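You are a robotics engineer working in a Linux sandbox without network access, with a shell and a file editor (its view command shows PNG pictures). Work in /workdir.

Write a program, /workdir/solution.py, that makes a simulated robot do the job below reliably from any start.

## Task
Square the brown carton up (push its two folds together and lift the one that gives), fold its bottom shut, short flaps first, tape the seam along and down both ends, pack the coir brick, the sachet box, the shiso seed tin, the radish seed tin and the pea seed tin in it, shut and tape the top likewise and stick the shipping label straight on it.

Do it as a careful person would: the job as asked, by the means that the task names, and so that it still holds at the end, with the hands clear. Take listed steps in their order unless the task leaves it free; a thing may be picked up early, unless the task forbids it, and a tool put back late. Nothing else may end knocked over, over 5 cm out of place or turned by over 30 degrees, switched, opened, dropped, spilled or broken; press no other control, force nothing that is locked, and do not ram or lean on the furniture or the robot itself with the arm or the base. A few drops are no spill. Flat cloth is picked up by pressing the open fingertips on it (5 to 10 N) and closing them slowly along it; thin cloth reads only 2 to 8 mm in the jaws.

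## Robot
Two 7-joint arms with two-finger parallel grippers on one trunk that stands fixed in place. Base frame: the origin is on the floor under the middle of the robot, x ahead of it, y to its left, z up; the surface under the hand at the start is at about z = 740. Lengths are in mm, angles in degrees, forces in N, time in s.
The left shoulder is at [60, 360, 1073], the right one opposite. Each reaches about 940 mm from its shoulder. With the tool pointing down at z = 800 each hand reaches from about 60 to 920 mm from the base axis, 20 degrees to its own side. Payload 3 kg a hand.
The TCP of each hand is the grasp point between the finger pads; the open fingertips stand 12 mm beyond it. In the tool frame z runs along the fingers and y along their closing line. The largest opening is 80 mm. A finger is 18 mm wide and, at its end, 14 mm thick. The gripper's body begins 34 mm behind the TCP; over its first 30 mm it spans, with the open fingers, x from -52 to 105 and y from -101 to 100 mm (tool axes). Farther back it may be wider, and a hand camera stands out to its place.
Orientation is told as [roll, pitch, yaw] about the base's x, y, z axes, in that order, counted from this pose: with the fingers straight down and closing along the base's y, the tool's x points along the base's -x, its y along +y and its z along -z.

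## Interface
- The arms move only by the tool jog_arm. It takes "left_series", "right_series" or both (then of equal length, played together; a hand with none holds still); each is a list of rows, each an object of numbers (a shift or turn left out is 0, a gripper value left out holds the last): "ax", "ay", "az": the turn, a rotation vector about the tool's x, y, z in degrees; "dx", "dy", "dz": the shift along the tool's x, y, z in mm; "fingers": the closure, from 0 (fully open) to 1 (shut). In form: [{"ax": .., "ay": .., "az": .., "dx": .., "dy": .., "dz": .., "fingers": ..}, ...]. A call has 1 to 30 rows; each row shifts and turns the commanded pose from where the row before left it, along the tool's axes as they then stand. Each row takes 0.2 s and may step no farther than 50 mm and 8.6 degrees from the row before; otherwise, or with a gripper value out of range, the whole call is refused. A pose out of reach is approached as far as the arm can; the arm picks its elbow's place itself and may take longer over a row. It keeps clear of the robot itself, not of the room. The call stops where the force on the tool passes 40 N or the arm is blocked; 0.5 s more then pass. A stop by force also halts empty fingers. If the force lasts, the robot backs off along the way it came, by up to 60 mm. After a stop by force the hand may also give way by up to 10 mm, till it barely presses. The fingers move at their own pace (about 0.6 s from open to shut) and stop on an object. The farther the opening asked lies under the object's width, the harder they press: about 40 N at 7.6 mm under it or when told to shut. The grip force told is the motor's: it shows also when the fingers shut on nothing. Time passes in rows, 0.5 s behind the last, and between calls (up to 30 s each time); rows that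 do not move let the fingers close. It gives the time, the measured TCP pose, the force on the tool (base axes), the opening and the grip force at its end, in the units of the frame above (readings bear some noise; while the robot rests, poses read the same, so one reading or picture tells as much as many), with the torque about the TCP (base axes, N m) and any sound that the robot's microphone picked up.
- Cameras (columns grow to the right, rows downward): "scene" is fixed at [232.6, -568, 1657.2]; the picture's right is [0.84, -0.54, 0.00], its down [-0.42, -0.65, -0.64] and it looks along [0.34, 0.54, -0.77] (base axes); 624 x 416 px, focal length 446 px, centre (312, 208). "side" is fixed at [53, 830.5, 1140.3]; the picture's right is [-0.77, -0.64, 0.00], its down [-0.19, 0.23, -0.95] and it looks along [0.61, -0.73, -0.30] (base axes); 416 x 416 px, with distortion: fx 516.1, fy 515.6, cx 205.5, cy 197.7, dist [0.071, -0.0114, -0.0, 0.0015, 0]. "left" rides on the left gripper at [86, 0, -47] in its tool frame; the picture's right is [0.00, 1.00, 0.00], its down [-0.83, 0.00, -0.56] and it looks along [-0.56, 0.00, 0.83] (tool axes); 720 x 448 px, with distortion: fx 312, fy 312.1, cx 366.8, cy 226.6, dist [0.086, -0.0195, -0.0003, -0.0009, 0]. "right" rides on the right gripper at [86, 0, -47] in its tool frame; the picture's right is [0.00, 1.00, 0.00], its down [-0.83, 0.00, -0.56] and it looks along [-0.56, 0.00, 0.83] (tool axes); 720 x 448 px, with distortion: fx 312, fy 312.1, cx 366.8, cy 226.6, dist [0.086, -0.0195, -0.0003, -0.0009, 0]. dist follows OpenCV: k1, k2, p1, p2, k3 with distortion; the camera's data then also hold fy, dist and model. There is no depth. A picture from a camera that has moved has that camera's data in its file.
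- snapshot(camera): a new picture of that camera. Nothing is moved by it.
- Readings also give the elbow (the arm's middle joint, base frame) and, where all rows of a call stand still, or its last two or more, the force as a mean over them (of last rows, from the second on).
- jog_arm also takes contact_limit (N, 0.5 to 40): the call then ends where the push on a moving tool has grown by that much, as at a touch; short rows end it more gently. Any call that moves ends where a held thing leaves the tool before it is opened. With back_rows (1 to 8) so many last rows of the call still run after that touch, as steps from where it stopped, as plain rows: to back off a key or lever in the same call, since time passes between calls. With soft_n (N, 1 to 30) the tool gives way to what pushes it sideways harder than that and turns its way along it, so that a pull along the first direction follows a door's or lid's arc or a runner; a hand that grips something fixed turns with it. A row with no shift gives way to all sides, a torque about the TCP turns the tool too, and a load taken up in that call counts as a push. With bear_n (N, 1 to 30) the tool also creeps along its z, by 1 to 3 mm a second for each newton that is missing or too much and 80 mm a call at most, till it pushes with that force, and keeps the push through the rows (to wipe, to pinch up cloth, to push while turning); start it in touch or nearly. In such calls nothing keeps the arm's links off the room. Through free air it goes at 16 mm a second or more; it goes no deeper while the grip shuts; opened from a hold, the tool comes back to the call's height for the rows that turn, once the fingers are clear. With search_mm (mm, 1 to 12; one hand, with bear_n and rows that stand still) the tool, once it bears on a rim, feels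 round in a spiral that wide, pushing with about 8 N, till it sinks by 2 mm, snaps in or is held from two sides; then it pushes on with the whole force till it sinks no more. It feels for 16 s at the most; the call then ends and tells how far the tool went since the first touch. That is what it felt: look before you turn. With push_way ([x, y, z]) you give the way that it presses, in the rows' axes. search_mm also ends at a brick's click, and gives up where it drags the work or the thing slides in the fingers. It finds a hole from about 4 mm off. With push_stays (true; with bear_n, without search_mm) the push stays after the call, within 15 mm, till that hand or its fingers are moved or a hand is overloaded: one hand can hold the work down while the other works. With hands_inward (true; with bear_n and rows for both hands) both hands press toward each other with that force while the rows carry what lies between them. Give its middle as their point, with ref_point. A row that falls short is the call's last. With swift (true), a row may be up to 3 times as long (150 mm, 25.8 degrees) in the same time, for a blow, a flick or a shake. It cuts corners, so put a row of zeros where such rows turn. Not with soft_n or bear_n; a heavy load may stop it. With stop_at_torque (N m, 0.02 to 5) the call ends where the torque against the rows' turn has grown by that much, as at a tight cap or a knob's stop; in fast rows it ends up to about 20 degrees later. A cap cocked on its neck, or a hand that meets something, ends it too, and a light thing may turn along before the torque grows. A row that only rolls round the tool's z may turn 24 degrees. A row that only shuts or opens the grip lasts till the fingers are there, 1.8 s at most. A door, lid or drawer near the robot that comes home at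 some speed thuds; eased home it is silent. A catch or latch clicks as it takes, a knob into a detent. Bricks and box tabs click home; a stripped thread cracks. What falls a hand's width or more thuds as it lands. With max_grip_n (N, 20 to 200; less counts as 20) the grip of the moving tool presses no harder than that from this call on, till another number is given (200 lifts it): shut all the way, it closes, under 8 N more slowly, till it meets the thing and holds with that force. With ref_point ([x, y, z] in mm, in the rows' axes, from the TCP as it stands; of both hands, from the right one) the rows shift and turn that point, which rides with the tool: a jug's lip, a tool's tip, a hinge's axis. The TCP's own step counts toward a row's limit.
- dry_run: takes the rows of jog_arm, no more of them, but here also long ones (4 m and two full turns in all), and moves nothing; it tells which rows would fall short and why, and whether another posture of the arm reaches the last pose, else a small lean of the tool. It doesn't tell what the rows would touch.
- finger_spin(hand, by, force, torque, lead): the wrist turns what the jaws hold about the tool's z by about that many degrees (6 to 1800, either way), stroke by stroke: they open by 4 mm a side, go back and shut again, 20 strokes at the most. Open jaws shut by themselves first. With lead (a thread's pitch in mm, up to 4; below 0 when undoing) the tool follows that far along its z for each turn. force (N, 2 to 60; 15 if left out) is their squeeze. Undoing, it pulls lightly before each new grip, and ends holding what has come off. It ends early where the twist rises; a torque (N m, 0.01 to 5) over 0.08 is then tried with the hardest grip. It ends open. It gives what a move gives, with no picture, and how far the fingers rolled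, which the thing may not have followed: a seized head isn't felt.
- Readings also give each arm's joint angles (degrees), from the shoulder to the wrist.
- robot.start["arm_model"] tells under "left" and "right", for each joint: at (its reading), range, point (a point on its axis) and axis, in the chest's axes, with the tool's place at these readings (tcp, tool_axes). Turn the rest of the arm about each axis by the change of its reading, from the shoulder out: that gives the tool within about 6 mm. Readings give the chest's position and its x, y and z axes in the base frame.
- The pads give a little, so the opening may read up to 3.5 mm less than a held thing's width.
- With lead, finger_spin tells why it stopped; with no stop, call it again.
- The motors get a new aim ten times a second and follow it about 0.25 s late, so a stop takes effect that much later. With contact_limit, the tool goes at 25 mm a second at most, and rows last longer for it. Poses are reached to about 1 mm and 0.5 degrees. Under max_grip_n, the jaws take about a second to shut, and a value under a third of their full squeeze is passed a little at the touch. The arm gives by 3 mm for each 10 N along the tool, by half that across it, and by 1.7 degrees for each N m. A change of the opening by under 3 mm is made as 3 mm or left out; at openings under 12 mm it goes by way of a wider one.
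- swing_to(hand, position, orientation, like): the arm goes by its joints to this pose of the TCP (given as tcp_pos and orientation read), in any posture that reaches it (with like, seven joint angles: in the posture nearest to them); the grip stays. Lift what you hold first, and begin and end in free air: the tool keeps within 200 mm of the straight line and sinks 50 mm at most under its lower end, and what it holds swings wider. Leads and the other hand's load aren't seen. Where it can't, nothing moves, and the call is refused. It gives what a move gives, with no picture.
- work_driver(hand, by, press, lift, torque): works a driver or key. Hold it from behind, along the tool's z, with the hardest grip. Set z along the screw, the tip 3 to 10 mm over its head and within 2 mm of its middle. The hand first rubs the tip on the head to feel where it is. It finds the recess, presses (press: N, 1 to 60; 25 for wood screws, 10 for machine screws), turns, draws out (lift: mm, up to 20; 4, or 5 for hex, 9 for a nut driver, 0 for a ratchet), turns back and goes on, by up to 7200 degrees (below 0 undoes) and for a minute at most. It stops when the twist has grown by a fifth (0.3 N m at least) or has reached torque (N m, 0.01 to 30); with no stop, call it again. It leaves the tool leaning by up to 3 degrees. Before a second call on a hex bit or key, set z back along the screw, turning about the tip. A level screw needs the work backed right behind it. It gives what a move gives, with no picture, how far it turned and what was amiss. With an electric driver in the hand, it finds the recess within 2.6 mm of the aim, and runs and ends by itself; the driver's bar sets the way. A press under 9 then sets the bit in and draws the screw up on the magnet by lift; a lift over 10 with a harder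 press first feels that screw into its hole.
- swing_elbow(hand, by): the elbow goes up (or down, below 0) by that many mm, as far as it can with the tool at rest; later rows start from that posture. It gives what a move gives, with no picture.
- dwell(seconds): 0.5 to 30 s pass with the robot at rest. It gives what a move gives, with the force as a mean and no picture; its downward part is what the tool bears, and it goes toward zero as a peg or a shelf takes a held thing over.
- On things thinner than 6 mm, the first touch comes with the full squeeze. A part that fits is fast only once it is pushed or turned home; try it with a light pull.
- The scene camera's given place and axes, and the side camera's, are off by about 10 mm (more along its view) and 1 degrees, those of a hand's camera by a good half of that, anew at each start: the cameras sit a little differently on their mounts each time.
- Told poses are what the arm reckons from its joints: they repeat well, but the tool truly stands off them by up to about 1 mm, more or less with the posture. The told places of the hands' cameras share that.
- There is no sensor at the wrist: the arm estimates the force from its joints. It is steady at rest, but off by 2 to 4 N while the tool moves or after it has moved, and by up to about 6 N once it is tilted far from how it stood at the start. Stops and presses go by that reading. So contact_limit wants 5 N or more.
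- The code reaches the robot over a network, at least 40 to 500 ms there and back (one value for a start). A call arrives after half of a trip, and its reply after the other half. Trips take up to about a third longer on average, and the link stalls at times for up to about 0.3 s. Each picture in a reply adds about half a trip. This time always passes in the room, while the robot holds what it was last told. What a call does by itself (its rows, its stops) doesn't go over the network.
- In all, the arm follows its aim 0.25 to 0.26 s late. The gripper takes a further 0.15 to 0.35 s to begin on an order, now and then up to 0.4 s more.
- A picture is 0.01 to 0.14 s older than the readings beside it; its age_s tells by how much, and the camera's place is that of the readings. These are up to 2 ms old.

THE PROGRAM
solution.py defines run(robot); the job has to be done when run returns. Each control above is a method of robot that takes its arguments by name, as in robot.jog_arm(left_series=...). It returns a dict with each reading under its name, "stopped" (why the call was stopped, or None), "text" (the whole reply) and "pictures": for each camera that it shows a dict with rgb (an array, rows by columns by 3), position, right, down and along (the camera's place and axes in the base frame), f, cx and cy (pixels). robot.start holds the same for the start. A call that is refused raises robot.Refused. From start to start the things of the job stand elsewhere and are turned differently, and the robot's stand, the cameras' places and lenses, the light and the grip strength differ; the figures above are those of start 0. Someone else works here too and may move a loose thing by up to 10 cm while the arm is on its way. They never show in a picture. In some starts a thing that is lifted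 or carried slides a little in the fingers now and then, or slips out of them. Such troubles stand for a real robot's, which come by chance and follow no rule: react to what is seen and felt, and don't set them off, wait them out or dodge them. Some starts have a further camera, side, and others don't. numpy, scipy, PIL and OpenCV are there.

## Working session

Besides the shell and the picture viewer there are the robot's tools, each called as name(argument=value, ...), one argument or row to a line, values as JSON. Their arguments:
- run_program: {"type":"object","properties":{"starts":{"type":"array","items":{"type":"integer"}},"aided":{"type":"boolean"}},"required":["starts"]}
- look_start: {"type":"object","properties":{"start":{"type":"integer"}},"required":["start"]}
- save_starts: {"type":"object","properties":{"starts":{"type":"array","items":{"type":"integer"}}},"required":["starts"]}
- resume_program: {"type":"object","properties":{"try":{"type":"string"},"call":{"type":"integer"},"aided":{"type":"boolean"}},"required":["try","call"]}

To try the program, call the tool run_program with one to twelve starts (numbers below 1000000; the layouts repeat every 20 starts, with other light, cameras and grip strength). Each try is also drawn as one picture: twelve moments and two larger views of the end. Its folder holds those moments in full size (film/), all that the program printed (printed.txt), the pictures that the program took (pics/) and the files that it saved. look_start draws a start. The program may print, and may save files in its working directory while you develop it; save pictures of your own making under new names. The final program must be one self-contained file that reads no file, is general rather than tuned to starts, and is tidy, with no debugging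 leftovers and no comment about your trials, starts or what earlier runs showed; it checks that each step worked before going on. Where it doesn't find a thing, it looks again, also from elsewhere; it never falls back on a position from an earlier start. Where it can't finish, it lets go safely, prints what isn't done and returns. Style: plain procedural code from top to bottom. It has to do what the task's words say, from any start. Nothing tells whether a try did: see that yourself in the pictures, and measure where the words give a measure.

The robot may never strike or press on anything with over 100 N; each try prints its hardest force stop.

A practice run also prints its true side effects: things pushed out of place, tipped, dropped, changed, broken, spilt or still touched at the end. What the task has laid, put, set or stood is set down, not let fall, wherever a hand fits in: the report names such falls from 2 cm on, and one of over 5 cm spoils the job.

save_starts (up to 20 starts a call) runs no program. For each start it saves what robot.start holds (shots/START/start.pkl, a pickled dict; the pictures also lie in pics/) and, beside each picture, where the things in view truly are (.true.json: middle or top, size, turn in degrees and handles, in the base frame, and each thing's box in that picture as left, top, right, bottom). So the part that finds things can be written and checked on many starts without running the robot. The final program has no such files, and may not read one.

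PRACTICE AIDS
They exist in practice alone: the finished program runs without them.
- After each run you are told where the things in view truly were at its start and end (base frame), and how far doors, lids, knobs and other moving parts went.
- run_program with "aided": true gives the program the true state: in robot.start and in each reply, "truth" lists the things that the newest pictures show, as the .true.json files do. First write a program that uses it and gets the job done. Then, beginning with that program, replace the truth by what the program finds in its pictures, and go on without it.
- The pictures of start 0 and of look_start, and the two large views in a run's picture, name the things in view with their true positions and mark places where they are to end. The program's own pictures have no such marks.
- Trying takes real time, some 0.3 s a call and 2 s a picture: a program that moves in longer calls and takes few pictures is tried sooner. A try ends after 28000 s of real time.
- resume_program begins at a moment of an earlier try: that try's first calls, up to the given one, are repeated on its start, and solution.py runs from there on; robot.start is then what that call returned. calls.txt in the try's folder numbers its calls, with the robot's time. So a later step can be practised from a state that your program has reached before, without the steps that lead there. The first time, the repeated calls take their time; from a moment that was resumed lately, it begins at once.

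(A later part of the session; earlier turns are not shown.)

run_program(
  starts=[801,803,805,807,809,813,814,818,820,826],
  aided=false,
)

```text
start 801: the program ran to its end; ended at 1856 s after 1070 calls; force stops 0; side effects: none; picture: runs/144_start801/film.png
truly, at the start (base frame, mm): brown carton middle [456.0, 78.0, 742.0], turned -90.0 degrees; coir brick middle [596.0, 455.0, 763.0], turned -78.0 degrees; brown carton inside top [411.0, 78.0, 818.0], turned -90.0 degrees; sachet box middle [458.0, 432.0, 761.0], turned -85.0 degrees; shiso seed tin middle [451.0, 335.0, 766.0], turned -89.0 degrees; radish seed tin middle [542.0, 350.0, 766.0], turned -79.0 degrees; pea seed tin middle [633.0, 365.0, 766.0], turned -69.0 degrees; shipping label middle [512.0, -456.0, 815.0], turned -99.0 degrees; brown carton back wall middle [457.0, -72.0, 751.0], turned to 178.0 degrees (shut 90.0, open 0.0); brown carton back top flap middle [546.0, -71.0, 751.0], turned to 0.0 degrees (shut 90.0, open 0.0); brown carton right wall middle [457.0, -107.0, 744.0], turned to 2.0 degrees (shut 90.0, open 0.0); picking board middle [534.0, 398.0, 743.0], turned -81.0 degrees; brown carton right top flap middle [542.0, -106.0, 744.0], turned to -0.0 degrees (shut 90.0, open 0.0); brown carton back bottom flap middle [368.0, -72.0, 751.0], turned to 0.0 degrees (shut 90.0, open 0.0); brown carton right bottom flap middle [372.0, -108.0, 744.0], turned to -0.0 degrees (shut 90.0, open 0.0); brown carton front top flap middle [544.0, 79.0, 742.0], turned to 0.0 degrees (shut 90.0, open 0.0)
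truly, at the end (base frame, mm): brown carton middle [491.0, 79.0, 792.0], turned 28.0 degrees; coir brick middle [540.0, 44.0, 763.0], turned -151.0 degrees; brown carton inside top [527.0, 11.0, 748.0], turned 28.0 degrees; sachet box middle [488.0, 26.0, 761.0], turned -150.0 degrees; shiso seed tin middle [532.0, -41.0, 766.0], turned 108.0 degrees; radish seed tin middle [507.0, 49.0, 798.0], turned 176.0 degrees; pea seed tin middle [535.0, 2.0, 803.0], turned -174.0 degrees; shipping label middle [547.0, -17.0, 845.0], turned -61.0 degrees; brown carton front top flap middle [509.0, 45.0, 843.0], turned to 90.2 degrees (shut 90.0, open 0.0); brown carton back top flap middle [549.0, -21.0, 843.0], turned to 90.3 degrees (shut 90.0, open 0.0); brown carton left top flap middle [463.0, -21.0, 839.0], turned to 90.0 degrees (shut 90.0, open 0.0); red tape gun middle [528.0, -267.0, 769.0], turned -3.0 degrees; brown carton right top flap middle [595.0, 45.0, 839.0], turned to 90.0 degrees (shut 90.0, open 0.0); brown carton back wall middle [567.0, -55.0, 792.0], turned to 92.0 degrees (shut 90.0, open 0.0); brown carton left wall middle [430.0, -40.0, 792.0], turned to 88.0 degrees (shut 90.0, open 0.0); brown carton right wall middle [628.0, 63.0, 792.0], turned to 88.0 degrees (shut 90.0, open 0.0)
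truly, parts that move: brown carton back wall turns from 90 (shut) to 0 (open) degrees: 178 at the start, 45 to 178 on the way, 92 at the end; brown carton back top flap turns from 90 (shut) to 0 (open) degrees: 0 at the start, -118.2 to 90.3 on the way, 90.3 at the end; brown carton right wall turns from 90 (shut) to 0 (open) degrees: 2 at the start, 2 to 135 on the way, 88 at the end; brown carton right top flap turns from 90 (shut) to 0 (open) degrees: -0 at the start, -125.6 to 153.9 on the way, 90 at the end; brown carton back bottom flap turns from 90 (shut) to 0 (open) degrees: 0 at the start, -88.7 to 90.3 on the way, 90 at the end; brown carton right bottom flap turns from 90 (shut) to 0 (open) degrees: -0 at the start, -0 to 151.9 on the way, 89.7 at the end; brown carton front top flap turns from 90 (shut) to 0 (open) degrees: 0 at the start, -118.3 to 90.3 on the way, 90.2 at the end; brown carton left wall turns from 90 (shut) to 0 (open) degrees: 2 at the start, 2 to 135 on the way, 88 at the end
The carton is packed, taped and labelled.

start 803: the program ran to its end; ended at 1882 s after 1128 calls; force stops 0; side effects: none; picture: runs/144_start803/film.png
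truly, at the start (base frame, mm): brown carton middle [587.0, 50.0, 742.0], turned -88.0 degrees; coir brick middle [619.0, 257.0, 763.0], turned -178.0 degrees; brown carton inside top [542.0, 48.0, 818.0], turned -88.0 degrees; sachet box middle [622.0, 397.0, 761.0], turned 175.0 degrees; shiso seed tin middle [528.0, 421.0, 766.0], turned 171.0 degrees; radish seed tin middle [526.0, 329.0, 766.0], turned -179.0 degrees; pea seed tin middle [525.0, 237.0, 766.0], turned -169.0 degrees; shipping label middle [662.0, -518.0, 815.0], turned -82.0 degrees; brown carton back bottom flap middle [504.0, -103.0, 751.0], turned to 0.0 degrees (shut 90.0, open 0.0); brown carton front bottom flap middle [498.0, 47.0, 742.0], turned to 0.0 degrees (shut 90.0, open 0.0); brown carton back wall middle [593.0, -100.0, 751.0], turned to 178.0 degrees (shut 90.0, open 0.0); brown carton left bottom flap middle [501.0, 82.0, 748.0], turned to 0.0 degrees (shut 90.0, open 0.0); brown carton right wall middle [594.0, -135.0, 744.0], turned to 2.0 degrees (shut 90.0, open 0.0); brown carton left wall middle [585.0, 85.0, 748.0], turned to 2.0 degrees (shut 90.0, open 0.0); brown carton back top flap middle [682.0, -96.0, 751.0], turned to 0.0 degrees (shut 90.0, open 0.0); picking board middle [574.0, 328.0, 743.0], turned 179.0 degrees
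truly, at the end (base frame, mm): brown carton middle [527.0, 18.0, 792.0], turned 28.0 degrees; coir brick middle [575.0, -16.0, 763.0], turned 30.0 degrees; brown carton inside top [563.0, -50.0, 748.0], turned 28.0 degrees; sachet box middle [523.0, -37.0, 761.0], turned 30.0 degrees; shiso seed tin middle [570.0, -101.0, 766.0], turned 12.0 degrees; radish seed tin middle [545.0, -13.0, 798.0], turned 75.0 degrees; pea seed tin middle [571.0, -60.0, 803.0], turned 86.0 degrees; shipping label middle [584.0, -77.0, 845.0], turned -61.0 degrees; brown carton front top flap middle [545.0, -16.0, 843.0], turned to 90.2 degrees (shut 90.0, open 0.0); brown carton back top flap middle [586.0, -82.0, 843.0], turned to 90.2 degrees (shut 90.0, open 0.0); brown carton left top flap middle [500.0, -83.0, 839.0], turned to 89.9 degrees (shut 90.0, open 0.0); brown carton right top flap middle [631.0, -15.0, 839.0], turned to 89.9 degrees (shut 90.0, open 0.0); brown carton back wall middle [604.0, -116.0, 792.0], turned to 91.7 degrees (shut 90.0, open 0.0); red tape gun middle [644.0, -325.0, 769.0], turned 10.0 degrees; brown carton left wall middle [467.0, -102.0, 792.0], turned to 88.3 degrees (shut 90.0, open 0.0); brown carton right wall middle [664.0, 4.0, 792.0], turned to 88.3 degrees (shut 90.0, open 0.0)
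truly, parts that move: brown carton back bottom flap turns from 90 (shut) to 0 (open) degrees: 0 at the start, -89.5 to 90.3 on the way, 90 at the end; brown carton front bottom flap turns from 90 (shut) to 0 (open) degrees: 0 at the start, -88.8 to 90.3 on the way, 90 at the end; brown carton back wall turns from 90 (shut) to 0 (open) degrees: 178 at the start, 45 to 178 on the way, 91.7 at the end; brown carton left bottom flap turns from 90 (shut) to 0 (open) degrees: 0 at the start, 0 to 149.7 on the way, 89.7 at the end; brown carton right wall turns from 90 (shut) to 0 (open) degrees: 2 at the start, 2 to 135 on the way, 88.3 at the end; brown carton left wall turns from 90 (shut) to 0 (open) degrees: 2 at the start, 2 to 135 on the way, 88.3 at the end; brown carton back top flap turns from 90 (shut) to 0 (open) degrees: 0 at the start, -116.7 to 90.3 on the way, 90.2 at the end; brown carton right bottom flap turns from 90 (shut) to 0 (open) degrees: -0 at the start, -0 to 150.2 on the way, 89.7 at the end
The carton is packed, taped and labelled.

start 805: the program ran to its end; ended at 2024 s after 1083 calls; force stops 0; side effects: none; picture: runs/144_start805/film.png
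truly, at the start (base frame, mm): brown carton middle [425.0, 116.0, 742.0], turned -59.0 degrees; coir brick middle [422.0, 396.0, 763.0], turned 77.0 degrees; brown carton inside top [387.0, 93.0, 818.0], turned -59.0 degrees; sachet box middle [557.0, 358.0, 761.0], turned 70.0 degrees; shiso seed tin middle [604.0, 443.0, 766.0], turned 66.0 degrees; radish seed tin middle [515.0, 468.0, 766.0], turned 76.0 degrees; pea seed tin middle [427.0, 492.0, 766.0], turned 86.0 degrees; shipping label middle [483.0, -409.0, 815.0], turned -91.0 degrees; brown carton back top flap middle [579.0, 34.0, 751.0], turned to 0.0 degrees (shut 90.0, open 0.0); brown carton back wall middle [503.0, -12.0, 751.0], turned to 178.0 degrees (shut 90.0, open 0.0); brown carton front top flap middle [501.0, 162.0, 742.0], turned to 0.0 degrees (shut 90.0, open 0.0); brown carton left top flap middle [480.0, 190.0, 748.0], turned to 0.0 degrees (shut 90.0, open 0.0); brown carton back bottom flap middle [427.0, -58.0, 751.0], turned to 0.0 degrees (shut 90.0, open 0.0); brown carton right bottom flap middle [449.0, -86.0, 744.0], turned to -0.0 degrees (shut 90.0, open 0.0); picking board middle [502.0, 421.0, 743.0], turned 74.0 degrees; brown carton left wall middle [407.0, 146.0, 748.0], turned to 2.0 degrees (shut 90.0, open 0.0)
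truly, at the end (base frame, mm): brown carton middle [461.0, 124.0, 792.0], turned 28.0 degrees; coir brick middle [508.0, 90.0, 763.0], turned 30.0 degrees; brown carton inside top [497.0, 56.0, 748.0], turned 28.0 degrees; sachet box middle [456.0, 70.0, 761.0], turned 30.0 degrees; shiso seed tin middle [500.0, 4.0, 766.0], turned -95.0 degrees; radish seed tin middle [477.0, 91.0, 798.0], turned -31.0 degrees; pea seed tin middle [508.0, 43.0, 803.0], turned -22.0 degrees; shipping label middle [518.0, 29.0, 845.0], turned -61.0 degrees; brown carton front top flap middle [479.0, 90.0, 843.0], turned to 90.2 degrees (shut 90.0, open 0.0); brown carton back top flap middle [519.0, 24.0, 843.0], turned to 90.2 degrees (shut 90.0, open 0.0); brown carton left top flap middle [434.0, 23.0, 839.0], turned to 89.9 degrees (shut 90.0, open 0.0); red tape gun middle [481.0, -217.0, 769.0], turned 0.0 degrees; brown carton right top flap middle [564.0, 91.0, 839.0], turned to 89.9 degrees (shut 90.0, open 0.0); brown carton back wall middle [537.0, -10.0, 792.0], turned to 91.6 degrees (shut 90.0, open 0.0); brown carton left wall middle [401.0, 4.0, 792.0], turned to 88.4 degrees (shut 90.0, open 0.0); brown carton right wall middle [597.0, 110.0, 792.0], turned to 88.4 degrees (shut 90.0, open 0.0)
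truly, parts that move: brown carton back top flap turns from 90 (shut) to 0 (open) degrees: 0 at the start, -117.5 to 90.3 on the way, 90.2 at the end; brown carton back wall turns from 90 (shut) to 0 (open) degrees: 178 at the start, 45 to 178 on the way, 91.6 at the end; brown carton front top flap turns from 90 (shut) to 0 (open) degrees: 0 at the start, -118 to 90.3 on the way, 90.2 at the end; brown carton left top flap turns from 90 (shut) to 0 (open) degrees: 0 at the start, -125.9 to 151.9 on the way, 89.9 at the end; brown carton back bottom flap turns from 90 (shut) to 0 (open) degrees: 0 at the start, -89.1 to 90.3 on the way, 90 at the end; brown carton right bottom flap turns from 90 (shut) to 0 (open) degrees: -0 at the start, -0 to 152 on the way, 89.7 at the end; brown carton left wall turns from 90 (shut) to 0 (open) degrees: 2 at the start, 2 to 135 on the way, 88.4 at the end; brown carton left bottom flap turns from 90 (shut) to 0 (open) degrees: 0 at the start, 0 to 146.9 on the way, 89.7 at the end
The carton is packed, taped and labelled.

start 807: the program ran to its end; ended at 1149 s after 712 calls; force stops 0; side effects: none; picture: runs/144_start807/film.png
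truly, at the start (base frame, mm): brown carton middle [410.0, 105.0, 742.0], turned -90.0 degrees; coir brick middle [385.0, 419.0, 763.0], turned 76.0 degrees; brown carton inside top [365.0, 105.0, 818.0], turned -90.0 degrees; sachet box middle [519.0, 379.0, 761.0], turned 69.0 degrees; shiso seed tin middle [567.0, 463.0, 766.0], turned 65.0 degrees; radish seed tin middle [479.0, 489.0, 766.0], turned 75.0 degrees; pea seed tin middle [391.0, 515.0, 766.0], turned 85.0 degrees; shipping label middle [472.0, -400.0, 815.0], turned -90.0 degrees; brown carton back top flap middle [499.0, -45.0, 751.0], turned to 0.0 degrees (shut 90.0, open 0.0); carton leaflet middle [735.0, -190.0, 873.0], turned -90.0 degrees; picking board middle [465.0, 443.0, 743.0], turned 73.0 degrees; brown carton front top flap middle [499.0, 105.0, 742.0], turned to 0.0 degrees (shut 90.0, open 0.0); brown carton left top flap middle [495.0, 140.0, 748.0], turned to 0.0 degrees (shut 90.0, open 0.0); brown carton back wall middle [410.0, -45.0, 751.0], turned to 178.0 degrees (shut 90.0, open 0.0); brown carton right wall middle [410.0, -80.0, 744.0], turned to 2.0 degrees (shut 90.0, open 0.0); brown carton left wall middle [410.0, 140.0, 748.0], turned to 2.0 degrees (shut 90.0, open 0.0)
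truly, at the end (base frame, mm): brown carton middle [432.0, -14.0, 792.0], turned 130.0 degrees; coir brick middle [402.0, 329.0, 760.0], turned 90.0 degrees; brown carton inside top [491.0, 36.0, 748.0], turned 130.0 degrees; sachet box middle [519.0, 379.0, 761.0], turned 69.0 degrees; shiso seed tin middle [567.0, 463.0, 766.0], turned 65.0 degrees; radish seed tin middle [479.0, 489.0, 766.0], turned 75.0 degrees; pea seed tin middle [391.0, 515.0, 766.0], turned 85.0 degrees; shipping label middle [472.0, -400.0, 815.0], turned -90.0 degrees; brown carton front top flap middle [406.0, -37.0, 858.0], turned to -67.1 degrees (shut 90.0, open 0.0); brown carton left top flap middle [587.0, -75.0, 850.0], turned to -73.6 degrees (shut 90.0, open 0.0); picking board middle [465.0, 443.0, 743.0], turned 73.0 degrees; red tape gun middle [443.0, -235.0, 769.0], turned 1.0 degrees; brown carton right top flap middle [393.0, 149.0, 851.0], turned to -71.5 degrees (shut 90.0, open 0.0); brown carton left wall middle [562.0, -48.0, 792.0], turned to 88.5 degrees (shut 90.0, open 0.0); carton leaflet middle [735.0, -190.0, 873.0], turned -90.0 degrees; label feeder middle [505.0, -400.0, 777.0], turned -90.0 degrees
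truly, parts that move: brown carton back top flap turns from 90 (shut) to 0 (open) degrees: 0 at the start, -115.9 to 1.5 on the way, -66.2 at the end; brown carton front top flap turns from 90 (shut) to 0 (open) degrees: 0 at the start, -117.5 to 1.4 on the way, -67.1 at the end; brown carton left top flap turns from 90 (shut) to 0 (open) degrees: 0 at the start, -127.9 to 0 on the way, -73.6 at the end; brown carton back wall turns from 90 (shut) to 0 (open) degrees: 178 at the start, 45 to 178 on the way, 91.5 at the end; brown carton right wall turns from 90 (shut) to 0 (open) degrees: 2 at the start, 2 to 135 on the way, 88.5 at the end; brown carton left wall turns from 90 (shut) to 0 (open) degrees: 2 at the start, 2 to 135 on the way, 88.5 at the end; brown carton left bottom flap turns from 90 (shut) to 0 (open) degrees: 0 at the start, 0 to 148.1 on the way, 89.8 at the end; brown carton right top flap turns from 90 (shut) to 0 (open) degrees: -0 at the start, -124.4 to 0.1 on the way, -71.5 at the end
Stopped, because a hand fell short of its aim. Not done: packing the goods, folding its top, taping its top, sticking the label on.

start 809: the program ran to its end; ended at 1727 s after 1097 calls; force stops 0; side effects: none; picture: runs/144_start809/film.png
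truly, at the start (base frame, mm): brown carton middle [460.0, -45.0, 742.0], turned -90.0 degrees; coir brick middle [443.0, 349.0, 763.0], turned 25.0 degrees; brown carton inside top [415.0, -45.0, 818.0], turned -90.0 degrees; sachet box middle [496.0, 220.0, 761.0], turned 18.0 degrees; shiso seed tin middle [591.0, 235.0, 766.0], turned 14.0 degrees; radish seed tin middle [556.0, 320.0, 766.0], turned 24.0 degrees; pea seed tin middle [521.0, 406.0, 766.0], turned 34.0 degrees; shipping label middle [522.0, -550.0, 815.0], turned -90.0 degrees; brown carton back top flap middle [549.0, -195.0, 751.0], turned to 0.0 degrees (shut 90.0, open 0.0); picking board middle [512.0, 302.0, 743.0], turned 22.0 degrees; brown carton back wall middle [460.0, -195.0, 751.0], turned to 178.0 degrees (shut 90.0, open 0.0); brown carton front top flap middle [549.0, -45.0, 742.0], turned to 0.0 degrees (shut 90.0, open 0.0); brown carton right wall middle [460.0, -230.0, 744.0], turned to 2.0 degrees (shut 90.0, open 0.0); brown carton left top flap middle [545.0, -10.0, 748.0], turned to 0.0 degrees (shut 90.0, open 0.0); carton leaflet middle [785.0, -340.0, 873.0], turned -90.0 degrees; brown carton left wall middle [460.0, -10.0, 748.0], turned to 2.0 degrees (shut 90.0, open 0.0)
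truly, at the end (base frame, mm): brown carton middle [499.0, -47.0, 792.0], turned 30.0 degrees; coir brick middle [552.0, -78.0, 763.0], turned 27.0 degrees; brown carton inside top [537.0, -114.0, 748.0], turned 30.0 degrees; sachet box middle [467.0, -137.0, 762.0], turned -130.0 degrees; shiso seed tin middle [545.0, -165.0, 766.0], turned -141.0 degrees; radish seed tin middle [492.0, -84.0, 775.0], turned -81.0 degrees; pea seed tin middle [543.0, -122.0, 803.0], turned -70.0 degrees; shipping label middle [558.0, -142.0, 845.0], turned -60.0 degrees; brown carton back top flap middle [559.0, -146.0, 843.0], turned to 90.2 degrees (shut 90.0, open 0.0); brown carton front top flap middle [518.0, -80.0, 843.0], turned to 90.2 degrees (shut 90.0, open 0.0); brown carton left top flap middle [475.0, -149.0, 839.0], turned to 89.9 degrees (shut 90.0, open 0.0); red tape gun middle [492.0, -385.0, 769.0], turned 0.0 degrees; brown carton right top flap middle [603.0, -77.0, 839.0], turned to 89.9 degrees (shut 90.0, open 0.0); brown carton back wall middle [578.0, -179.0, 792.0], turned to 91.2 degrees (shut 90.0, open 0.0); brown carton left wall middle [442.0, -169.0, 792.0], turned to 88.8 degrees (shut 90.0, open 0.0); brown carton right wall middle [636.0, -57.0, 792.0], turned to 88.8 degrees (shut 90.0, open 0.0)
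truly, parts that move: brown carton back top flap turns from 90 (shut) to 0 (open) degrees: 0 at the start, -118.2 to 90.3 on the way, 90.2 at the end; brown carton back wall turns from 90 (shut) to 0 (open) degrees: 178 at the start, 45 to 178 on the way, 91.2 at the end; brown carton front top flap turns from 90 (shut) to 0 (open) degrees: 0 at the start, -117.5 to 90.3 on the way, 90.2 at the end; brown carton right wall turns from 90 (shut) to 0 (open) degrees: 2 at the start, 2 to 135 on the way, 88.8 at the end; brown carton left top flap turns from 90 (shut) to 0 (open) degrees: 0 at the start, -126.4 to 143.9 on the way, 89.9 at the end; brown carton left wall turns from 90 (shut) to 0 (open) degrees: 2 at the start, 2 to 135 on the way, 88.8 at the end; brown carton right bottom flap turns from 90 (shut) to 0 (open) degrees: -0 at the start, -0 to 151.9 on the way, 89.7 at the end; brown carton back bottom flap turns from 90 (shut) to 0 (open) degrees: 0 at the start, -88.8 to 90.3 on the way, 90 at the end
The carton is packed, taped and labelled.

start 813: the program ran to its end; ended at 1775 s after 1008 calls; force stops 0; side effects: none; picture: runs/144_start813/film.png
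truly, at the start (base frame, mm): brown carton middle [401.0, 47.0, 742.0], turned -98.0 degrees; coir brick middle [395.0, 397.0, 763.0], turned 34.0 degrees; brown carton inside top [357.0, 54.0, 818.0], turned -98.0 degrees; sachet box middle [468.0, 277.0, 761.0], turned 27.0 degrees; shiso seed tin middle [560.0, 307.0, 766.0], turned 23.0 degrees; radish seed tin middle [512.0, 386.0, 766.0], turned 33.0 degrees; pea seed tin middle [464.0, 464.0, 766.0], turned 43.0 degrees; shipping label middle [488.0, -461.0, 815.0], turned -94.0 degrees; picking board middle [471.0, 361.0, 743.0], turned 31.0 degrees; brown carton left top flap middle [491.0, 70.0, 748.0], turned to 0.0 degrees (shut 90.0, open 0.0); brown carton front top flap middle [489.0, 34.0, 742.0], turned to 0.0 degrees (shut 90.0, open 0.0); carton leaflet middle [784.0, -227.0, 873.0], turned -96.0 degrees; brown carton back top flap middle [468.0, -114.0, 751.0], turned to 0.0 degrees (shut 90.0, open 0.0); post cap middle [599.0, -85.0, 1436.0], turned -90.0 degrees; lamp bar middle [599.0, 70.0, 1443.0], turned -90.0 degrees; lamp bar middle [654.0, 70.0, 1443.0], turned -90.0 degrees
truly, at the end (base frame, mm): brown carton middle [469.0, 50.0, 792.0], turned 28.0 degrees; coir brick middle [518.0, 15.0, 763.0], turned 29.0 degrees; brown carton inside top [505.0, -18.0, 748.0], turned 28.0 degrees; sachet box middle [465.0, -5.0, 761.0], turned 29.0 degrees; shiso seed tin middle [509.0, -70.0, 766.0], turned -140.0 degrees; radish seed tin middle [485.0, 22.0, 798.0], turned -70.0 degrees; pea seed tin middle [511.0, -29.0, 803.0], turned -64.0 degrees; shipping label middle [524.0, -46.0, 845.0], turned -62.0 degrees; brown carton front top flap middle [486.0, 16.0, 843.0], turned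 to 90.2 degrees (shut 90.0, open 0.0); brown carton back top flap middle [525.0, -51.0, 843.0], turned to 90.2 degrees (shut 90.0, open 0.0); red tape gun middle [449.0, -294.0, 769.0], turned 4.0 degrees; brown carton left top flap middle [440.0, -51.0, 839.0], turned to 89.9 degrees (shut 90.0, open 0.0); brown carton right top flap middle [571.0, 17.0, 839.0], turned to 89.9 degrees (shut 90.0, open 0.0); brown carton back wall middle [543.0, -85.0, 792.0], turned to 91.1 degrees (shut 90.0, open 0.0); brown carton left wall middle [407.0, -70.0, 792.0], turned to 88.9 degrees (shut 90.0, open 0.0); brown carton right wall middle [605.0, 35.0, 792.0], turned to 88.9 degrees (shut 90.0, open 0.0)
truly, parts that move: brown carton left top flap turns from 90 (shut) to 0 (open) degrees: 0 at the start, -126.6 to 151.7 on the way, 89.9 at the end; brown carton front top flap turns from 90 (shut) to 0 (open) degrees: 0 at the start, -118.5 to 90.3 on the way, 90.2 at the end; brown carton back top flap turns from 90 (shut) to 0 (open) degrees: 0 at the start, -115.6 to 90.3 on the way, 90.2 at the end; brown carton left wall turns from 90 (shut) to 0 (open) degrees: 2 at the start, 2 to 135 on the way, 88.9 at the end; brown carton back bottom flap turns from 90 (shut) to 0 (open) degrees: 0 at the start, -88.8 to 90.3 on the way, 90 at the end; brown carton left bottom flap turns from 90 (shut) to 0 (open) degrees: 0 at the start, 0 to 146.8 on the way, 89.7 at the end; brown carton back wall turns from 90 (shut) to 0 (open) degrees: 178 at the start, 45 to 178 on the way, 91.1 at the end; brown carton right top flap turns from 90 (shut) to 0 (open) degrees: -0 at the start, -128 to 153.1 on the way, 89.9 at the end
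The carton is packed, taped and labelled.

start 814: the program ran to its end; ended at 1955 s after 966 calls; force stops 0; side effects: none; picture: runs/144_start814/film.png
truly, at the start (base frame, mm): brown carton middle [580.0, 84.0, 742.0], turned -65.0 degrees; coir brick middle [551.0, 439.0, 763.0], turned 32.0 degrees; brown carton inside top [539.0, 65.0, 818.0], turned -65.0 degrees; sachet box middle [619.0, 317.0, 761.0], turned 25.0 degrees; shiso seed tin middle [712.0, 344.0, 766.0], turned 21.0 degrees; radish seed tin middle [667.0, 424.0, 766.0], turned 31.0 degrees; pea seed tin middle [622.0, 504.0, 766.0], turned 41.0 degrees; shipping label middle [672.0, -456.0, 815.0], turned -99.0 degrees; brown carton front bottom flap middle [499.0, 47.0, 742.0], turned to 0.0 degrees (shut 90.0, open 0.0); brown carton left bottom flap middle [488.0, 80.0, 748.0], turned to 0.0 degrees (shut 90.0, open 0.0); brown carton back bottom flap middle [561.0, -90.0, 751.0], turned to 0.0 degrees (shut 90.0, open 0.0); brown carton right bottom flap middle [580.0, -120.0, 744.0], turned to -0.0 degrees (shut 90.0, open 0.0); picking board middle [625.0, 401.0, 743.0], turned 29.0 degrees; brown carton left wall middle [565.0, 115.0, 748.0], turned to 2.0 degrees (shut 90.0, open 0.0); brown carton back wall middle [642.0, -53.0, 751.0], turned to 178.0 degrees (shut 90.0, open 0.0); brown carton left top flap middle [643.0, 151.0, 748.0], turned to 0.0 degrees (shut 90.0, open 0.0)
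truly, at the end (base frame, mm): brown carton middle [536.0, 50.0, 792.0], turned 29.0 degrees; coir brick middle [585.0, 17.0, 763.0], turned 30.0 degrees; brown carton inside top [572.0, -18.0, 748.0], turned 29.0 degrees; sachet box middle [532.0, -3.0, 761.0], turned 30.0 degrees; shiso seed tin middle [579.0, -68.0, 766.0], turned -140.0 degrees; radish seed tin middle [552.0, 21.0, 798.0], turned -73.0 degrees; pea seed tin middle [579.0, -26.0, 803.0], turned -64.0 degrees; shipping label middle [591.0, -46.0, 845.0], turned -61.0 degrees; brown carton front top flap middle [554.0, 16.0, 843.0], turned to 90.2 degrees (shut 90.0, open 0.0); brown carton back top flap middle [595.0, -50.0, 843.0], turned to 90.1 degrees (shut 90.0, open 0.0); brown carton left top flap middle [509.0, -51.0, 839.0], turned to 89.9 degrees (shut 90.0, open 0.0); red tape gun middle [595.0, -289.0, 769.0], turned 8.0 degrees; brown carton right top flap middle [639.0, 18.0, 839.0], turned to 89.9 degrees (shut 90.0, open 0.0); brown carton back wall middle [613.0, -83.0, 792.0], turned to 91.7 degrees (shut 90.0, open 0.0); brown carton left wall middle [476.0, -70.0, 792.0], turned to 88.3 degrees (shut 90.0, open 0.0); brown carton right wall middle [673.0, 37.0, 792.0], turned to 88.3 degrees (shut 90.0, open 0.0)
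truly, parts that move: brown carton front bottom flap turns from 90 (shut) to 0 (open) degrees: 0 at the start, -89 to 90.3 on the way, 90 at the end; brown carton left bottom flap turns from 90 (shut) to 0 (open) degrees: 0 at the start, 0 to 147.4 on the way, 89.7 at the end; brown carton back bottom flap turns from 90 (shut) to 0 (open) degrees: 0 at the start, -90.2 to 90.3 on the way, 90 at the end; brown carton right bottom flap turns from 90 (shut) to 0 (open) degrees: -0 at the start, -0 to 150.3 on the way, 89.7 at the end; brown carton left wall turns from 90 (shut) to 0 (open) degrees: 2 at the start, 2 to 135 on the way, 88.3 at the end; brown carton back wall turns from 90 (shut) to 0 (open) degrees: 178 at the start, 45 to 178 on the way, 91.7 at the end; brown carton left top flap turns from 90 (shut) to 0 (open) degrees: 0 at the start, -124.5 to 151.2 on the way, 89.9 at the end; brown carton front top flap turns from 90 (shut) to 0 (open) degrees: 0 at the start, -117.5 to 90.3 on the way, 90.2 at the end
The carton is packed, taped and labelled.

start 818: the program ran to its end; ended at 1487 s after 931 calls; force stops 0; side effects: none; picture: runs/144_start818/film.png
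truly, at the start (base frame, mm): brown carton middle [545.0, 11.0, 742.0], turned -68.0 degrees; coir brick middle [680.0, 253.0, 763.0], turned 164.0 degrees; brown carton inside top [503.0, -5.0, 818.0], turned -68.0 degrees; sachet box middle [726.0, 386.0, 761.0], turned 157.0 degrees; shiso seed tin middle [644.0, 437.0, 766.0], turned 153.0 degrees; radish seed tin middle [614.0, 350.0, 766.0], turned 163.0 degrees; pea seed tin middle [584.0, 263.0, 766.0], turned 173.0 degrees; shipping label middle [621.0, -508.0, 815.0], turned -85.0 degrees; picking board middle [659.0, 334.0, 743.0], turned 161.0 degrees; brown carton back bottom flap middle [517.0, -161.0, 751.0], turned to 0.0 degrees (shut 90.0, open 0.0); brown carton right bottom flap middle [534.0, -192.0, 744.0], turned to -0.0 degrees (shut 90.0, open 0.0); brown carton back wall middle [600.0, -128.0, 751.0], turned to 178.0 degrees (shut 90.0, open 0.0); brown carton front bottom flap middle [462.0, -21.0, 742.0], turned to 0.0 degrees (shut 90.0, open 0.0); brown carton left bottom flap middle [453.0, 13.0, 748.0], turned to 0.0 degrees (shut 90.0, open 0.0); brown carton back top flap middle [682.0, -96.0, 751.0], turned to 0.0 degrees (shut 90.0, open 0.0); brown carton left wall middle [532.0, 44.0, 748.0], turned to 2.0 degrees (shut 90.0, open 0.0)
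truly, at the end (base frame, mm): brown carton middle [510.0, 10.0, 792.0], turned 29.0 degrees; coir brick middle [559.0, -23.0, 763.0], turned 31.0 degrees; brown carton inside top [547.0, -57.0, 748.0], turned 29.0 degrees; sachet box middle [507.0, -43.0, 761.0], turned 31.0 degrees; shiso seed tin middle [555.0, -108.0, 766.0], turned -9.0 degrees; radish seed tin middle [529.0, -21.0, 798.0], turned 58.0 degrees; pea seed tin middle [559.0, -69.0, 803.0], turned 72.0 degrees; shipping label middle [569.0, -83.0, 845.0], turned -60.0 degrees; brown carton front top flap middle [528.0, -24.0, 843.0], turned to 90.2 degrees (shut 90.0, open 0.0); brown carton back top flap middle [570.0, -89.0, 843.0], turned to 90.2 degrees (shut 90.0, open 0.0); brown carton left top flap middle [485.0, -91.0, 839.0], turned to 89.9 degrees (shut 90.0, open 0.0); brown carton right top flap middle [614.0, -21.0, 839.0], turned to 89.9 degrees (shut 90.0, open 0.0); red tape gun middle [599.0, -329.0, 769.0], turned 9.0 degrees; brown carton back wall middle [589.0, -122.0, 792.0], turned to 91.8 degrees (shut 90.0, open 0.0); brown carton left wall middle [452.0, -111.0, 792.0], turned to 88.2 degrees (shut 90.0, open 0.0); brown carton right wall middle [647.0, -2.0, 792.0], turned to 88.2 degrees (shut 90.0, open 0.0)
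truly, parts that move: brown carton back bottom flap turns from 90 (shut) to 0 (open) degrees: 0 at the start, -89.7 to 90.3 on the way, 90 at the end; brown carton right bottom flap turns from 90 (shut) to 0 (open) degrees: -0 at the start, -0 to 151.5 on the way, 89.7 at the end; brown carton back wall turns from 90 (shut) to 0 (open) degrees: 178 at the start, 45 to 178 on the way, 91.8 at the end; brown carton front bottom flap turns from 90 (shut) to 0 (open) degrees: 0 at the start, -89.1 to 90.3 on the way, 90 at the end; brown carton left bottom flap turns from 90 (shut) to 0 (open) degrees: 0 at the start, 0 to 149.2 on the way, 89.7 at the end; brown carton back top flap turns from 90 (shut) to 0 (open) degrees: 0 at the start, -113.1 to 90.3 on the way, 90.2 at the end; brown carton left wall turns from 90 (shut) to 0 (open) degrees: 2 at the start, 2 to 135 on the way, 88.2 at the end; brown carton left top flap turns from 90 (shut) to 0 (open) degrees: 0 at the start, -127 to 149.6 on the way, 89.9 at the end
The carton is packed, taped and labelled.

start 820: the program ran to its end; ended at 1855 s after 1016 calls; force stops 0; side effects: none; picture: runs/144_start820/film.png
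truly, at the start (base frame, mm): brown carton middle [589.0, 55.0, 742.0], turned -93.0 degrees; coir brick middle [550.0, 404.0, 763.0], turned 35.0 degrees; brown carton inside top [545.0, 57.0, 818.0], turned -93.0 degrees; sachet box middle [625.0, 286.0, 761.0], turned 28.0 degrees; shiso seed tin middle [716.0, 318.0, 766.0], turned 24.0 degrees; radish seed tin middle [667.0, 395.0, 766.0], turned 34.0 degrees; pea seed tin middle [617.0, 473.0, 766.0], turned 44.0 degrees; shipping label middle [639.0, -457.0, 815.0], turned -101.0 degrees; brown carton back wall middle [580.0, -95.0, 751.0], turned to 178.0 degrees (shut 90.0, open 0.0); brown carton back bottom flap middle [492.0, -90.0, 751.0], turned to 0.0 degrees (shut 90.0, open 0.0); brown carton right wall middle [578.0, -130.0, 744.0], turned to 2.0 degrees (shut 90.0, open 0.0); brown carton back top flap middle [669.0, -101.0, 751.0], turned to 0.0 degrees (shut 90.0, open 0.0); brown carton right bottom flap middle [493.0, -125.0, 744.0], turned to -0.0 degrees (shut 90.0, open 0.0); brown carton left wall middle [591.0, 90.0, 748.0], turned to 2.0 degrees (shut 90.0, open 0.0); brown carton front bottom flap middle [501.0, 60.0, 742.0], turned to 0.0 degrees (shut 90.0, open 0.0); brown carton left bottom flap middle [507.0, 95.0, 748.0], turned to 0.0 degrees (shut 90.0, open 0.0)
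truly, at the end (base frame, mm): brown carton middle [517.0, 54.0, 792.0], turned 28.0 degrees; coir brick middle [567.0, 21.0, 763.0], turned 31.0 degrees; brown carton inside top [553.0, -13.0, 748.0], turned 28.0 degrees; sachet box middle [514.0, 1.0, 761.0], turned 31.0 degrees; shiso seed tin middle [560.0, -64.0, 766.0], turned -133.0 degrees; radish seed tin middle [535.0, 26.0, 798.0], turned -69.0 degrees; pea seed tin middle [562.0, -21.0, 803.0], turned -61.0 degrees; shipping label middle [574.0, -39.0, 845.0], turned -62.0 degrees; brown carton front top flap middle [535.0, 21.0, 843.0], turned to 90.2 degrees (shut 90.0, open 0.0); brown carton back top flap middle [577.0, -44.0, 843.0], turned to 90.2 degrees (shut 90.0, open 0.0); brown carton left top flap middle [490.0, -45.0, 839.0], turned to 89.9 degrees (shut 90.0, open 0.0); red tape gun middle [574.0, -290.0, 769.0], turned 8.0 degrees; brown carton right top flap middle [622.0, 22.0, 839.0], turned to 89.9 degrees (shut 90.0, open 0.0); brown carton back wall middle [595.0, -78.0, 792.0], turned to 92.5 degrees (shut 90.0, open 0.0); brown carton left wall middle [458.0, -65.0, 792.0], turned to 87.5 degrees (shut 90.0, open 0.0); brown carton right wall middle [655.0, 41.0, 792.0], turned to 87.5 degrees (shut 90.0, open 0.0)
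truly, parts that move: brown carton back wall turns from 90 (shut) to 0 (open) degrees: 178 at the start, 45 to 178 on the way, 92.5 at the end; brown carton back bottom flap turns from 90 (shut) to 0 (open) degrees: 0 at the start, -90.1 to 90.3 on the way, 90 at the end; brown carton right wall turns from 90 (shut) to 0 (open) degrees: 2 at the start, 2 to 135 on the way, 87.5 at the end; brown carton back top flap turns from 90 (shut) to 0 (open) degrees: 0 at the start, -115.4 to 90.3 on the way, 90.2 at the end; brown carton right bottom flap turns from 90 (shut) to 0 (open) degrees: -0 at the start, -0 to 151.9 on the way, 89.7 at the end; brown carton left wall turns from 90 (shut) to 0 (open) degrees: 2 at the start, 2 to 135 on the way, 87.5 at the end; brown carton front bottom flap turns from 90 (shut) to 0 (open) degrees: 0 at the start, -88.3 to 90.3 on the way, 90 at the end; brown carton left bottom flap turns from 90 (shut) to 0 (open) degrees: 0 at the start, 0 to 149.8 on the way, 89.7 at the end
The carton is packed, taped and labelled.

start 826: the program ran to its end; ended at 1741 s after 1032 calls; force stops 0; side effects: none; picture: runs/144_start826/film.png
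truly, at the start (base frame, mm): brown carton middle [610.0, 135.0, 742.0], turned -86.0 degrees; coir brick middle [587.0, 495.0, 763.0], turned 10.0 degrees; brown carton inside top [566.0, 132.0, 818.0], turned -86.0 degrees; sachet box middle [604.0, 356.0, 761.0], turned 3.0 degrees; shiso seed tin middle [700.0, 345.0, 766.0], turned -1.0 degrees; radish seed tin middle [689.0, 437.0, 766.0], turned 9.0 degrees; pea seed tin middle [678.0, 528.0, 766.0], turned 19.0 degrees; shipping label middle [648.0, -407.0, 815.0], turned -95.0 degrees; brown carton back bottom flap middle [531.0, -20.0, 751.0], turned to 0.0 degrees (shut 90.0, open 0.0); picking board middle [641.0, 431.0, 743.0], turned 7.0 degrees; brown carton back wall middle [619.0, -15.0, 751.0], turned to 178.0 degrees (shut 90.0, open 0.0); brown carton front bottom flap middle [522.0, 129.0, 742.0], turned to 0.0 degrees (shut 90.0, open 0.0); brown carton left bottom flap middle [523.0, 165.0, 748.0], turned to 0.0 degrees (shut 90.0, open 0.0); brown carton left wall middle [608.0, 170.0, 748.0], turned to 2.0 degrees (shut 90.0, open 0.0); red tape gun middle [630.0, -236.0, 769.0], turned 8.0 degrees; brown carton back top flap middle [708.0, -9.0, 751.0], turned to 0.0 degrees (shut 90.0, open 0.0)
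truly, at the end (base frame, mm): brown carton middle [508.0, 110.0, 792.0], turned 29.0 degrees; coir brick middle [558.0, 78.0, 763.0], turned -150.0 degrees; brown carton inside top [546.0, 43.0, 748.0], turned 29.0 degrees; sachet box middle [507.0, 58.0, 761.0], turned -150.0 degrees; shiso seed tin middle [554.0, -7.0, 766.0], turned -158.0 degrees; radish seed tin middle [524.0, 84.0, 798.0], turned -97.0 degrees; pea seed tin middle [549.0, 35.0, 803.0], turned -84.0 degrees; shipping label middle [566.0, 15.0, 845.0], turned -59.0 degrees; brown carton front top flap middle [527.0, 77.0, 843.0], turned to 90.2 degrees (shut 90.0, open 0.0); brown carton back top flap middle [567.0, 11.0, 843.0], turned to 90.2 degrees (shut 90.0, open 0.0); brown carton left top flap middle [482.0, 8.0, 839.0], turned to 89.9 degrees (shut 90.0, open 0.0); brown carton right top flap middle [612.0, 79.0, 839.0], turned to 89.9 degrees (shut 90.0, open 0.0); red tape gun middle [623.0, -228.0, 769.0], turned 2.0 degrees; brown carton back wall middle [586.0, -23.0, 792.0], turned to 91.2 degrees (shut 90.0, open 0.0); brown carton left wall middle [450.0, -11.0, 792.0], turned to 88.8 degrees (shut 90.0, open 0.0); brown carton right wall middle [645.0, 98.0, 792.0], turned to 88.8 degrees (shut 90.0, open 0.0)
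truly, parts that move: brown carton back bottom flap turns from 90 (shut) to 0 (open) degrees: 0 at the start, -88.4 to 90.3 on the way, 90 at the end; brown carton back wall turns from 90 (shut) to 0 (open) degrees: 178 at the start, 45 to 178 on the way, 91.2 at the end; brown carton front bottom flap turns from 90 (shut) to 0 (open) degrees: 0 at the start, -88 to 90.3 on the way, 90 at the end; brown carton left bottom flap turns from 90 (shut) to 0 (open) degrees: 0 at the start, 0 to 147 on the way, 89.7 at the end; brown carton left wall turns from 90 (shut) to 0 (open) degrees: 2 at the start, 2 to 135 on the way, 88.8 at the end; brown carton back top flap turns from 90 (shut) to 0 (open) degrees: 0 at the start, -118.1 to 90.3 on the way, 90.2 at the end; brown carton left top flap turns from 90 (shut) to 0 (open) degrees: 0 at the start, -127.1 to 151.8 on the way, 89.9 at the end; brown carton front top flap turns from 90 (shut) to 0 (open) degrees: 0 at the start, -119.7 to 90.3 on the way, 90.2 at the end
The carton is packed, taped and labelled.
```

View /workdir/runs/144_start807/film.png

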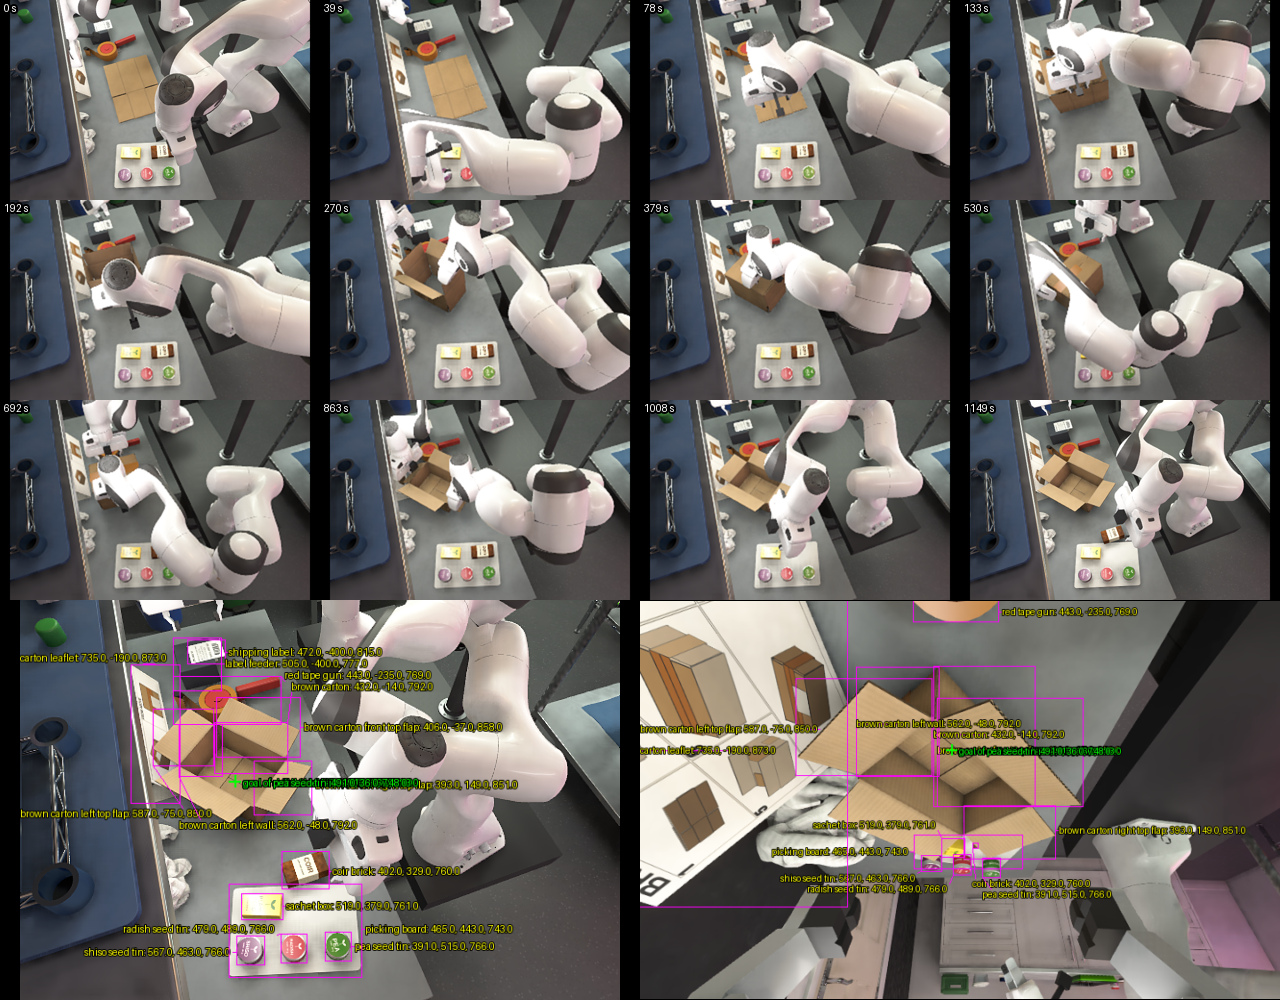

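```bash
cd /workdir; ls runs/144_start807; wc -l runs/144_start807/calls.txt; tail -n 150 runs/144_start807/calls.txt | cut -c1-200
```

```text
calls.txt
film
film.png
pics
printed.txt
solution.py
712 runs/144_start807/calls.txt
563 947.1 s jog_arm
564 947.2 s snapshot
565 952.6 s jog_arm
566 955.4 s jog_arm
567 957.0 s jog_arm
568 957.9 s jog_arm
569 959.1 s jog_arm
570 960.5 s jog_arm
571 962.7 s swing_to
572 964.4 s swing_to
573 965.3 s jog_arm
574 966.2 s jog_arm
575 967.1 s jog_arm
576 968.0 s jog_arm
577 968.2 s snapshot
578 968.5 s snapshot
579 970.4 s swing_to
580 971.9 s swing_to
581 972.8 s jog_arm
582 974.6 s jog_arm
583 974.8 s snapshot
584 976.8 s jog_arm
585 979.2 s swing_to
586 980.1 s jog_arm
587 981.2 s jog_arm
588 982.1 s jog_arm
589 982.3 s snapshot
590 984.9 s jog_arm
591 985.0 s snapshot
592 987.5 s jog_arm
593 987.7 s snapshot
594 990.7 s jog_arm
595 990.9 s snapshot
596 993.8 s jog_arm
597 993.9 s snapshot
598 997.6 s jog_arm
599 999.8 s swing_to
600 1001.5 s swing_to
601 1002.4 s jog_arm
602 1004.0 s jog_arm
603 1005.0 s jog_arm
604 1006.2 s jog_arm
605 1007.5 s jog_arm
606 1009.7 s swing_to
607 1011.5 s swing_to
608 1012.4 s jog_arm
609 1013.3 s jog_arm
610 1014.1 s jog_arm
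611 1015.0 s jog_arm
612 1015.2 s snapshot
613 1015.5 s snapshot
614 1017.5 s swing_to
615 1018.9 s swing_to
616 1019.8 s jog_arm
617 1021.8 s jog_arm
618 1021.9 s snapshot
619 1023.9 s jog_arm
620 1025.9 s swing_to
621 1027.4 s swing_to
622 1028.3 s jog_arm
623 1029.3 s jog_arm
624 1030.3 s jog_arm
625 1030.5 s snapshot
626 1033.1 s jog_arm
627 1033.3 s snapshot
628 1035.7 s jog_arm
629 1035.8 s snapshot
630 1038.8 s jog_arm
631 1039.0 s snapshot
632 1041.8 s jog_arm
633 1042.0 s snapshot
634 1045.1 s jog_arm
635 1047.3 s swing_to
636 1049.0 s swing_to
637 1049.8 s jog_arm
638 1051.5 s jog_arm
639 1052.3 s jog_arm
640 1053.6 s jog_arm
641 1055.0 s jog_arm
642 1057.2 s swing_to
643 1058.9 s swing_to
644 1059.8 s jog_arm
645 1060.7 s jog_arm
646 1061.6 s jog_arm
647 1062.5 s jog_arm
648 1062.6 s snapshot
649 1062.9 s snapshot
650 1065.0 s swing_to
651 1066.4 s swing_to
652 1067.3 s jog_arm
653 1069.1 s jog_arm
654 1069.3 s snapshot
655 1071.3 s jog_arm
656 1073.9 s swing_to
657 1074.8 s jog_arm
658 1075.9 s jog_arm
659 1076.8 s jog_arm
660 1077.0 s snapshot
661 1079.5 s jog_arm
662 1079.7 s snapshot
663 1082.0 s jog_arm
664 1082.2 s snapshot
665 1085.2 s jog_arm
666 1085.4 s snapshot
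667 1088.2 s jog_arm
668 1088.3 s snapshot
669 1091.6 s jog_arm
670 1093.8 s swing_to
671 1095.4 s swing_to
672 1096.3 s jog_arm
673 1098.0 s jog_arm
674 1099.0 s jog_arm
675 1100.2 s jog_arm
676 1101.5 s jog_arm
677 1103.8 s swing_to
678 1105.5 s swing_to
679 1106.4 s jog_arm
680 1107.3 s jog_arm
681 1108.2 s jog_arm
682 1109.1 s jog_arm
683 1109.2 s snapshot
684 1109.5 s snapshot
685 1111.5 s swing_to
686 1112.9 s swing_to
687 1113.8 s jog_arm
688 1115.8 s jog_arm
689 1116.0 s snapshot
690 1118.0 s jog_arm
691 1120.4 s swing_to
692 1121.3 s jog_arm
693 1122.3 s jog_arm
694 1123.2 s jog_arm
695 1123.4 s snapshot
696 1126.0 s jog_arm
697 1126.2 s snapshot
698 1128.6 s jog_arm
699 1128.7 s snapshot
700 1131.7 s jog_arm
701 1131.9 s snapshot
702 1134.7 s jog_arm
703 1134.8 s snapshot
704 1137.9 s jog_arm
705 1140.1 s swing_to
706 1141.8 s swing_to
707 1142.7 s jog_arm
708 1144.3 s jog_arm
709 1145.2 s jog_arm
710 1146.5 s jog_arm
711 1147.8 s jog_arm
712 1148.6 s jog_arm
```

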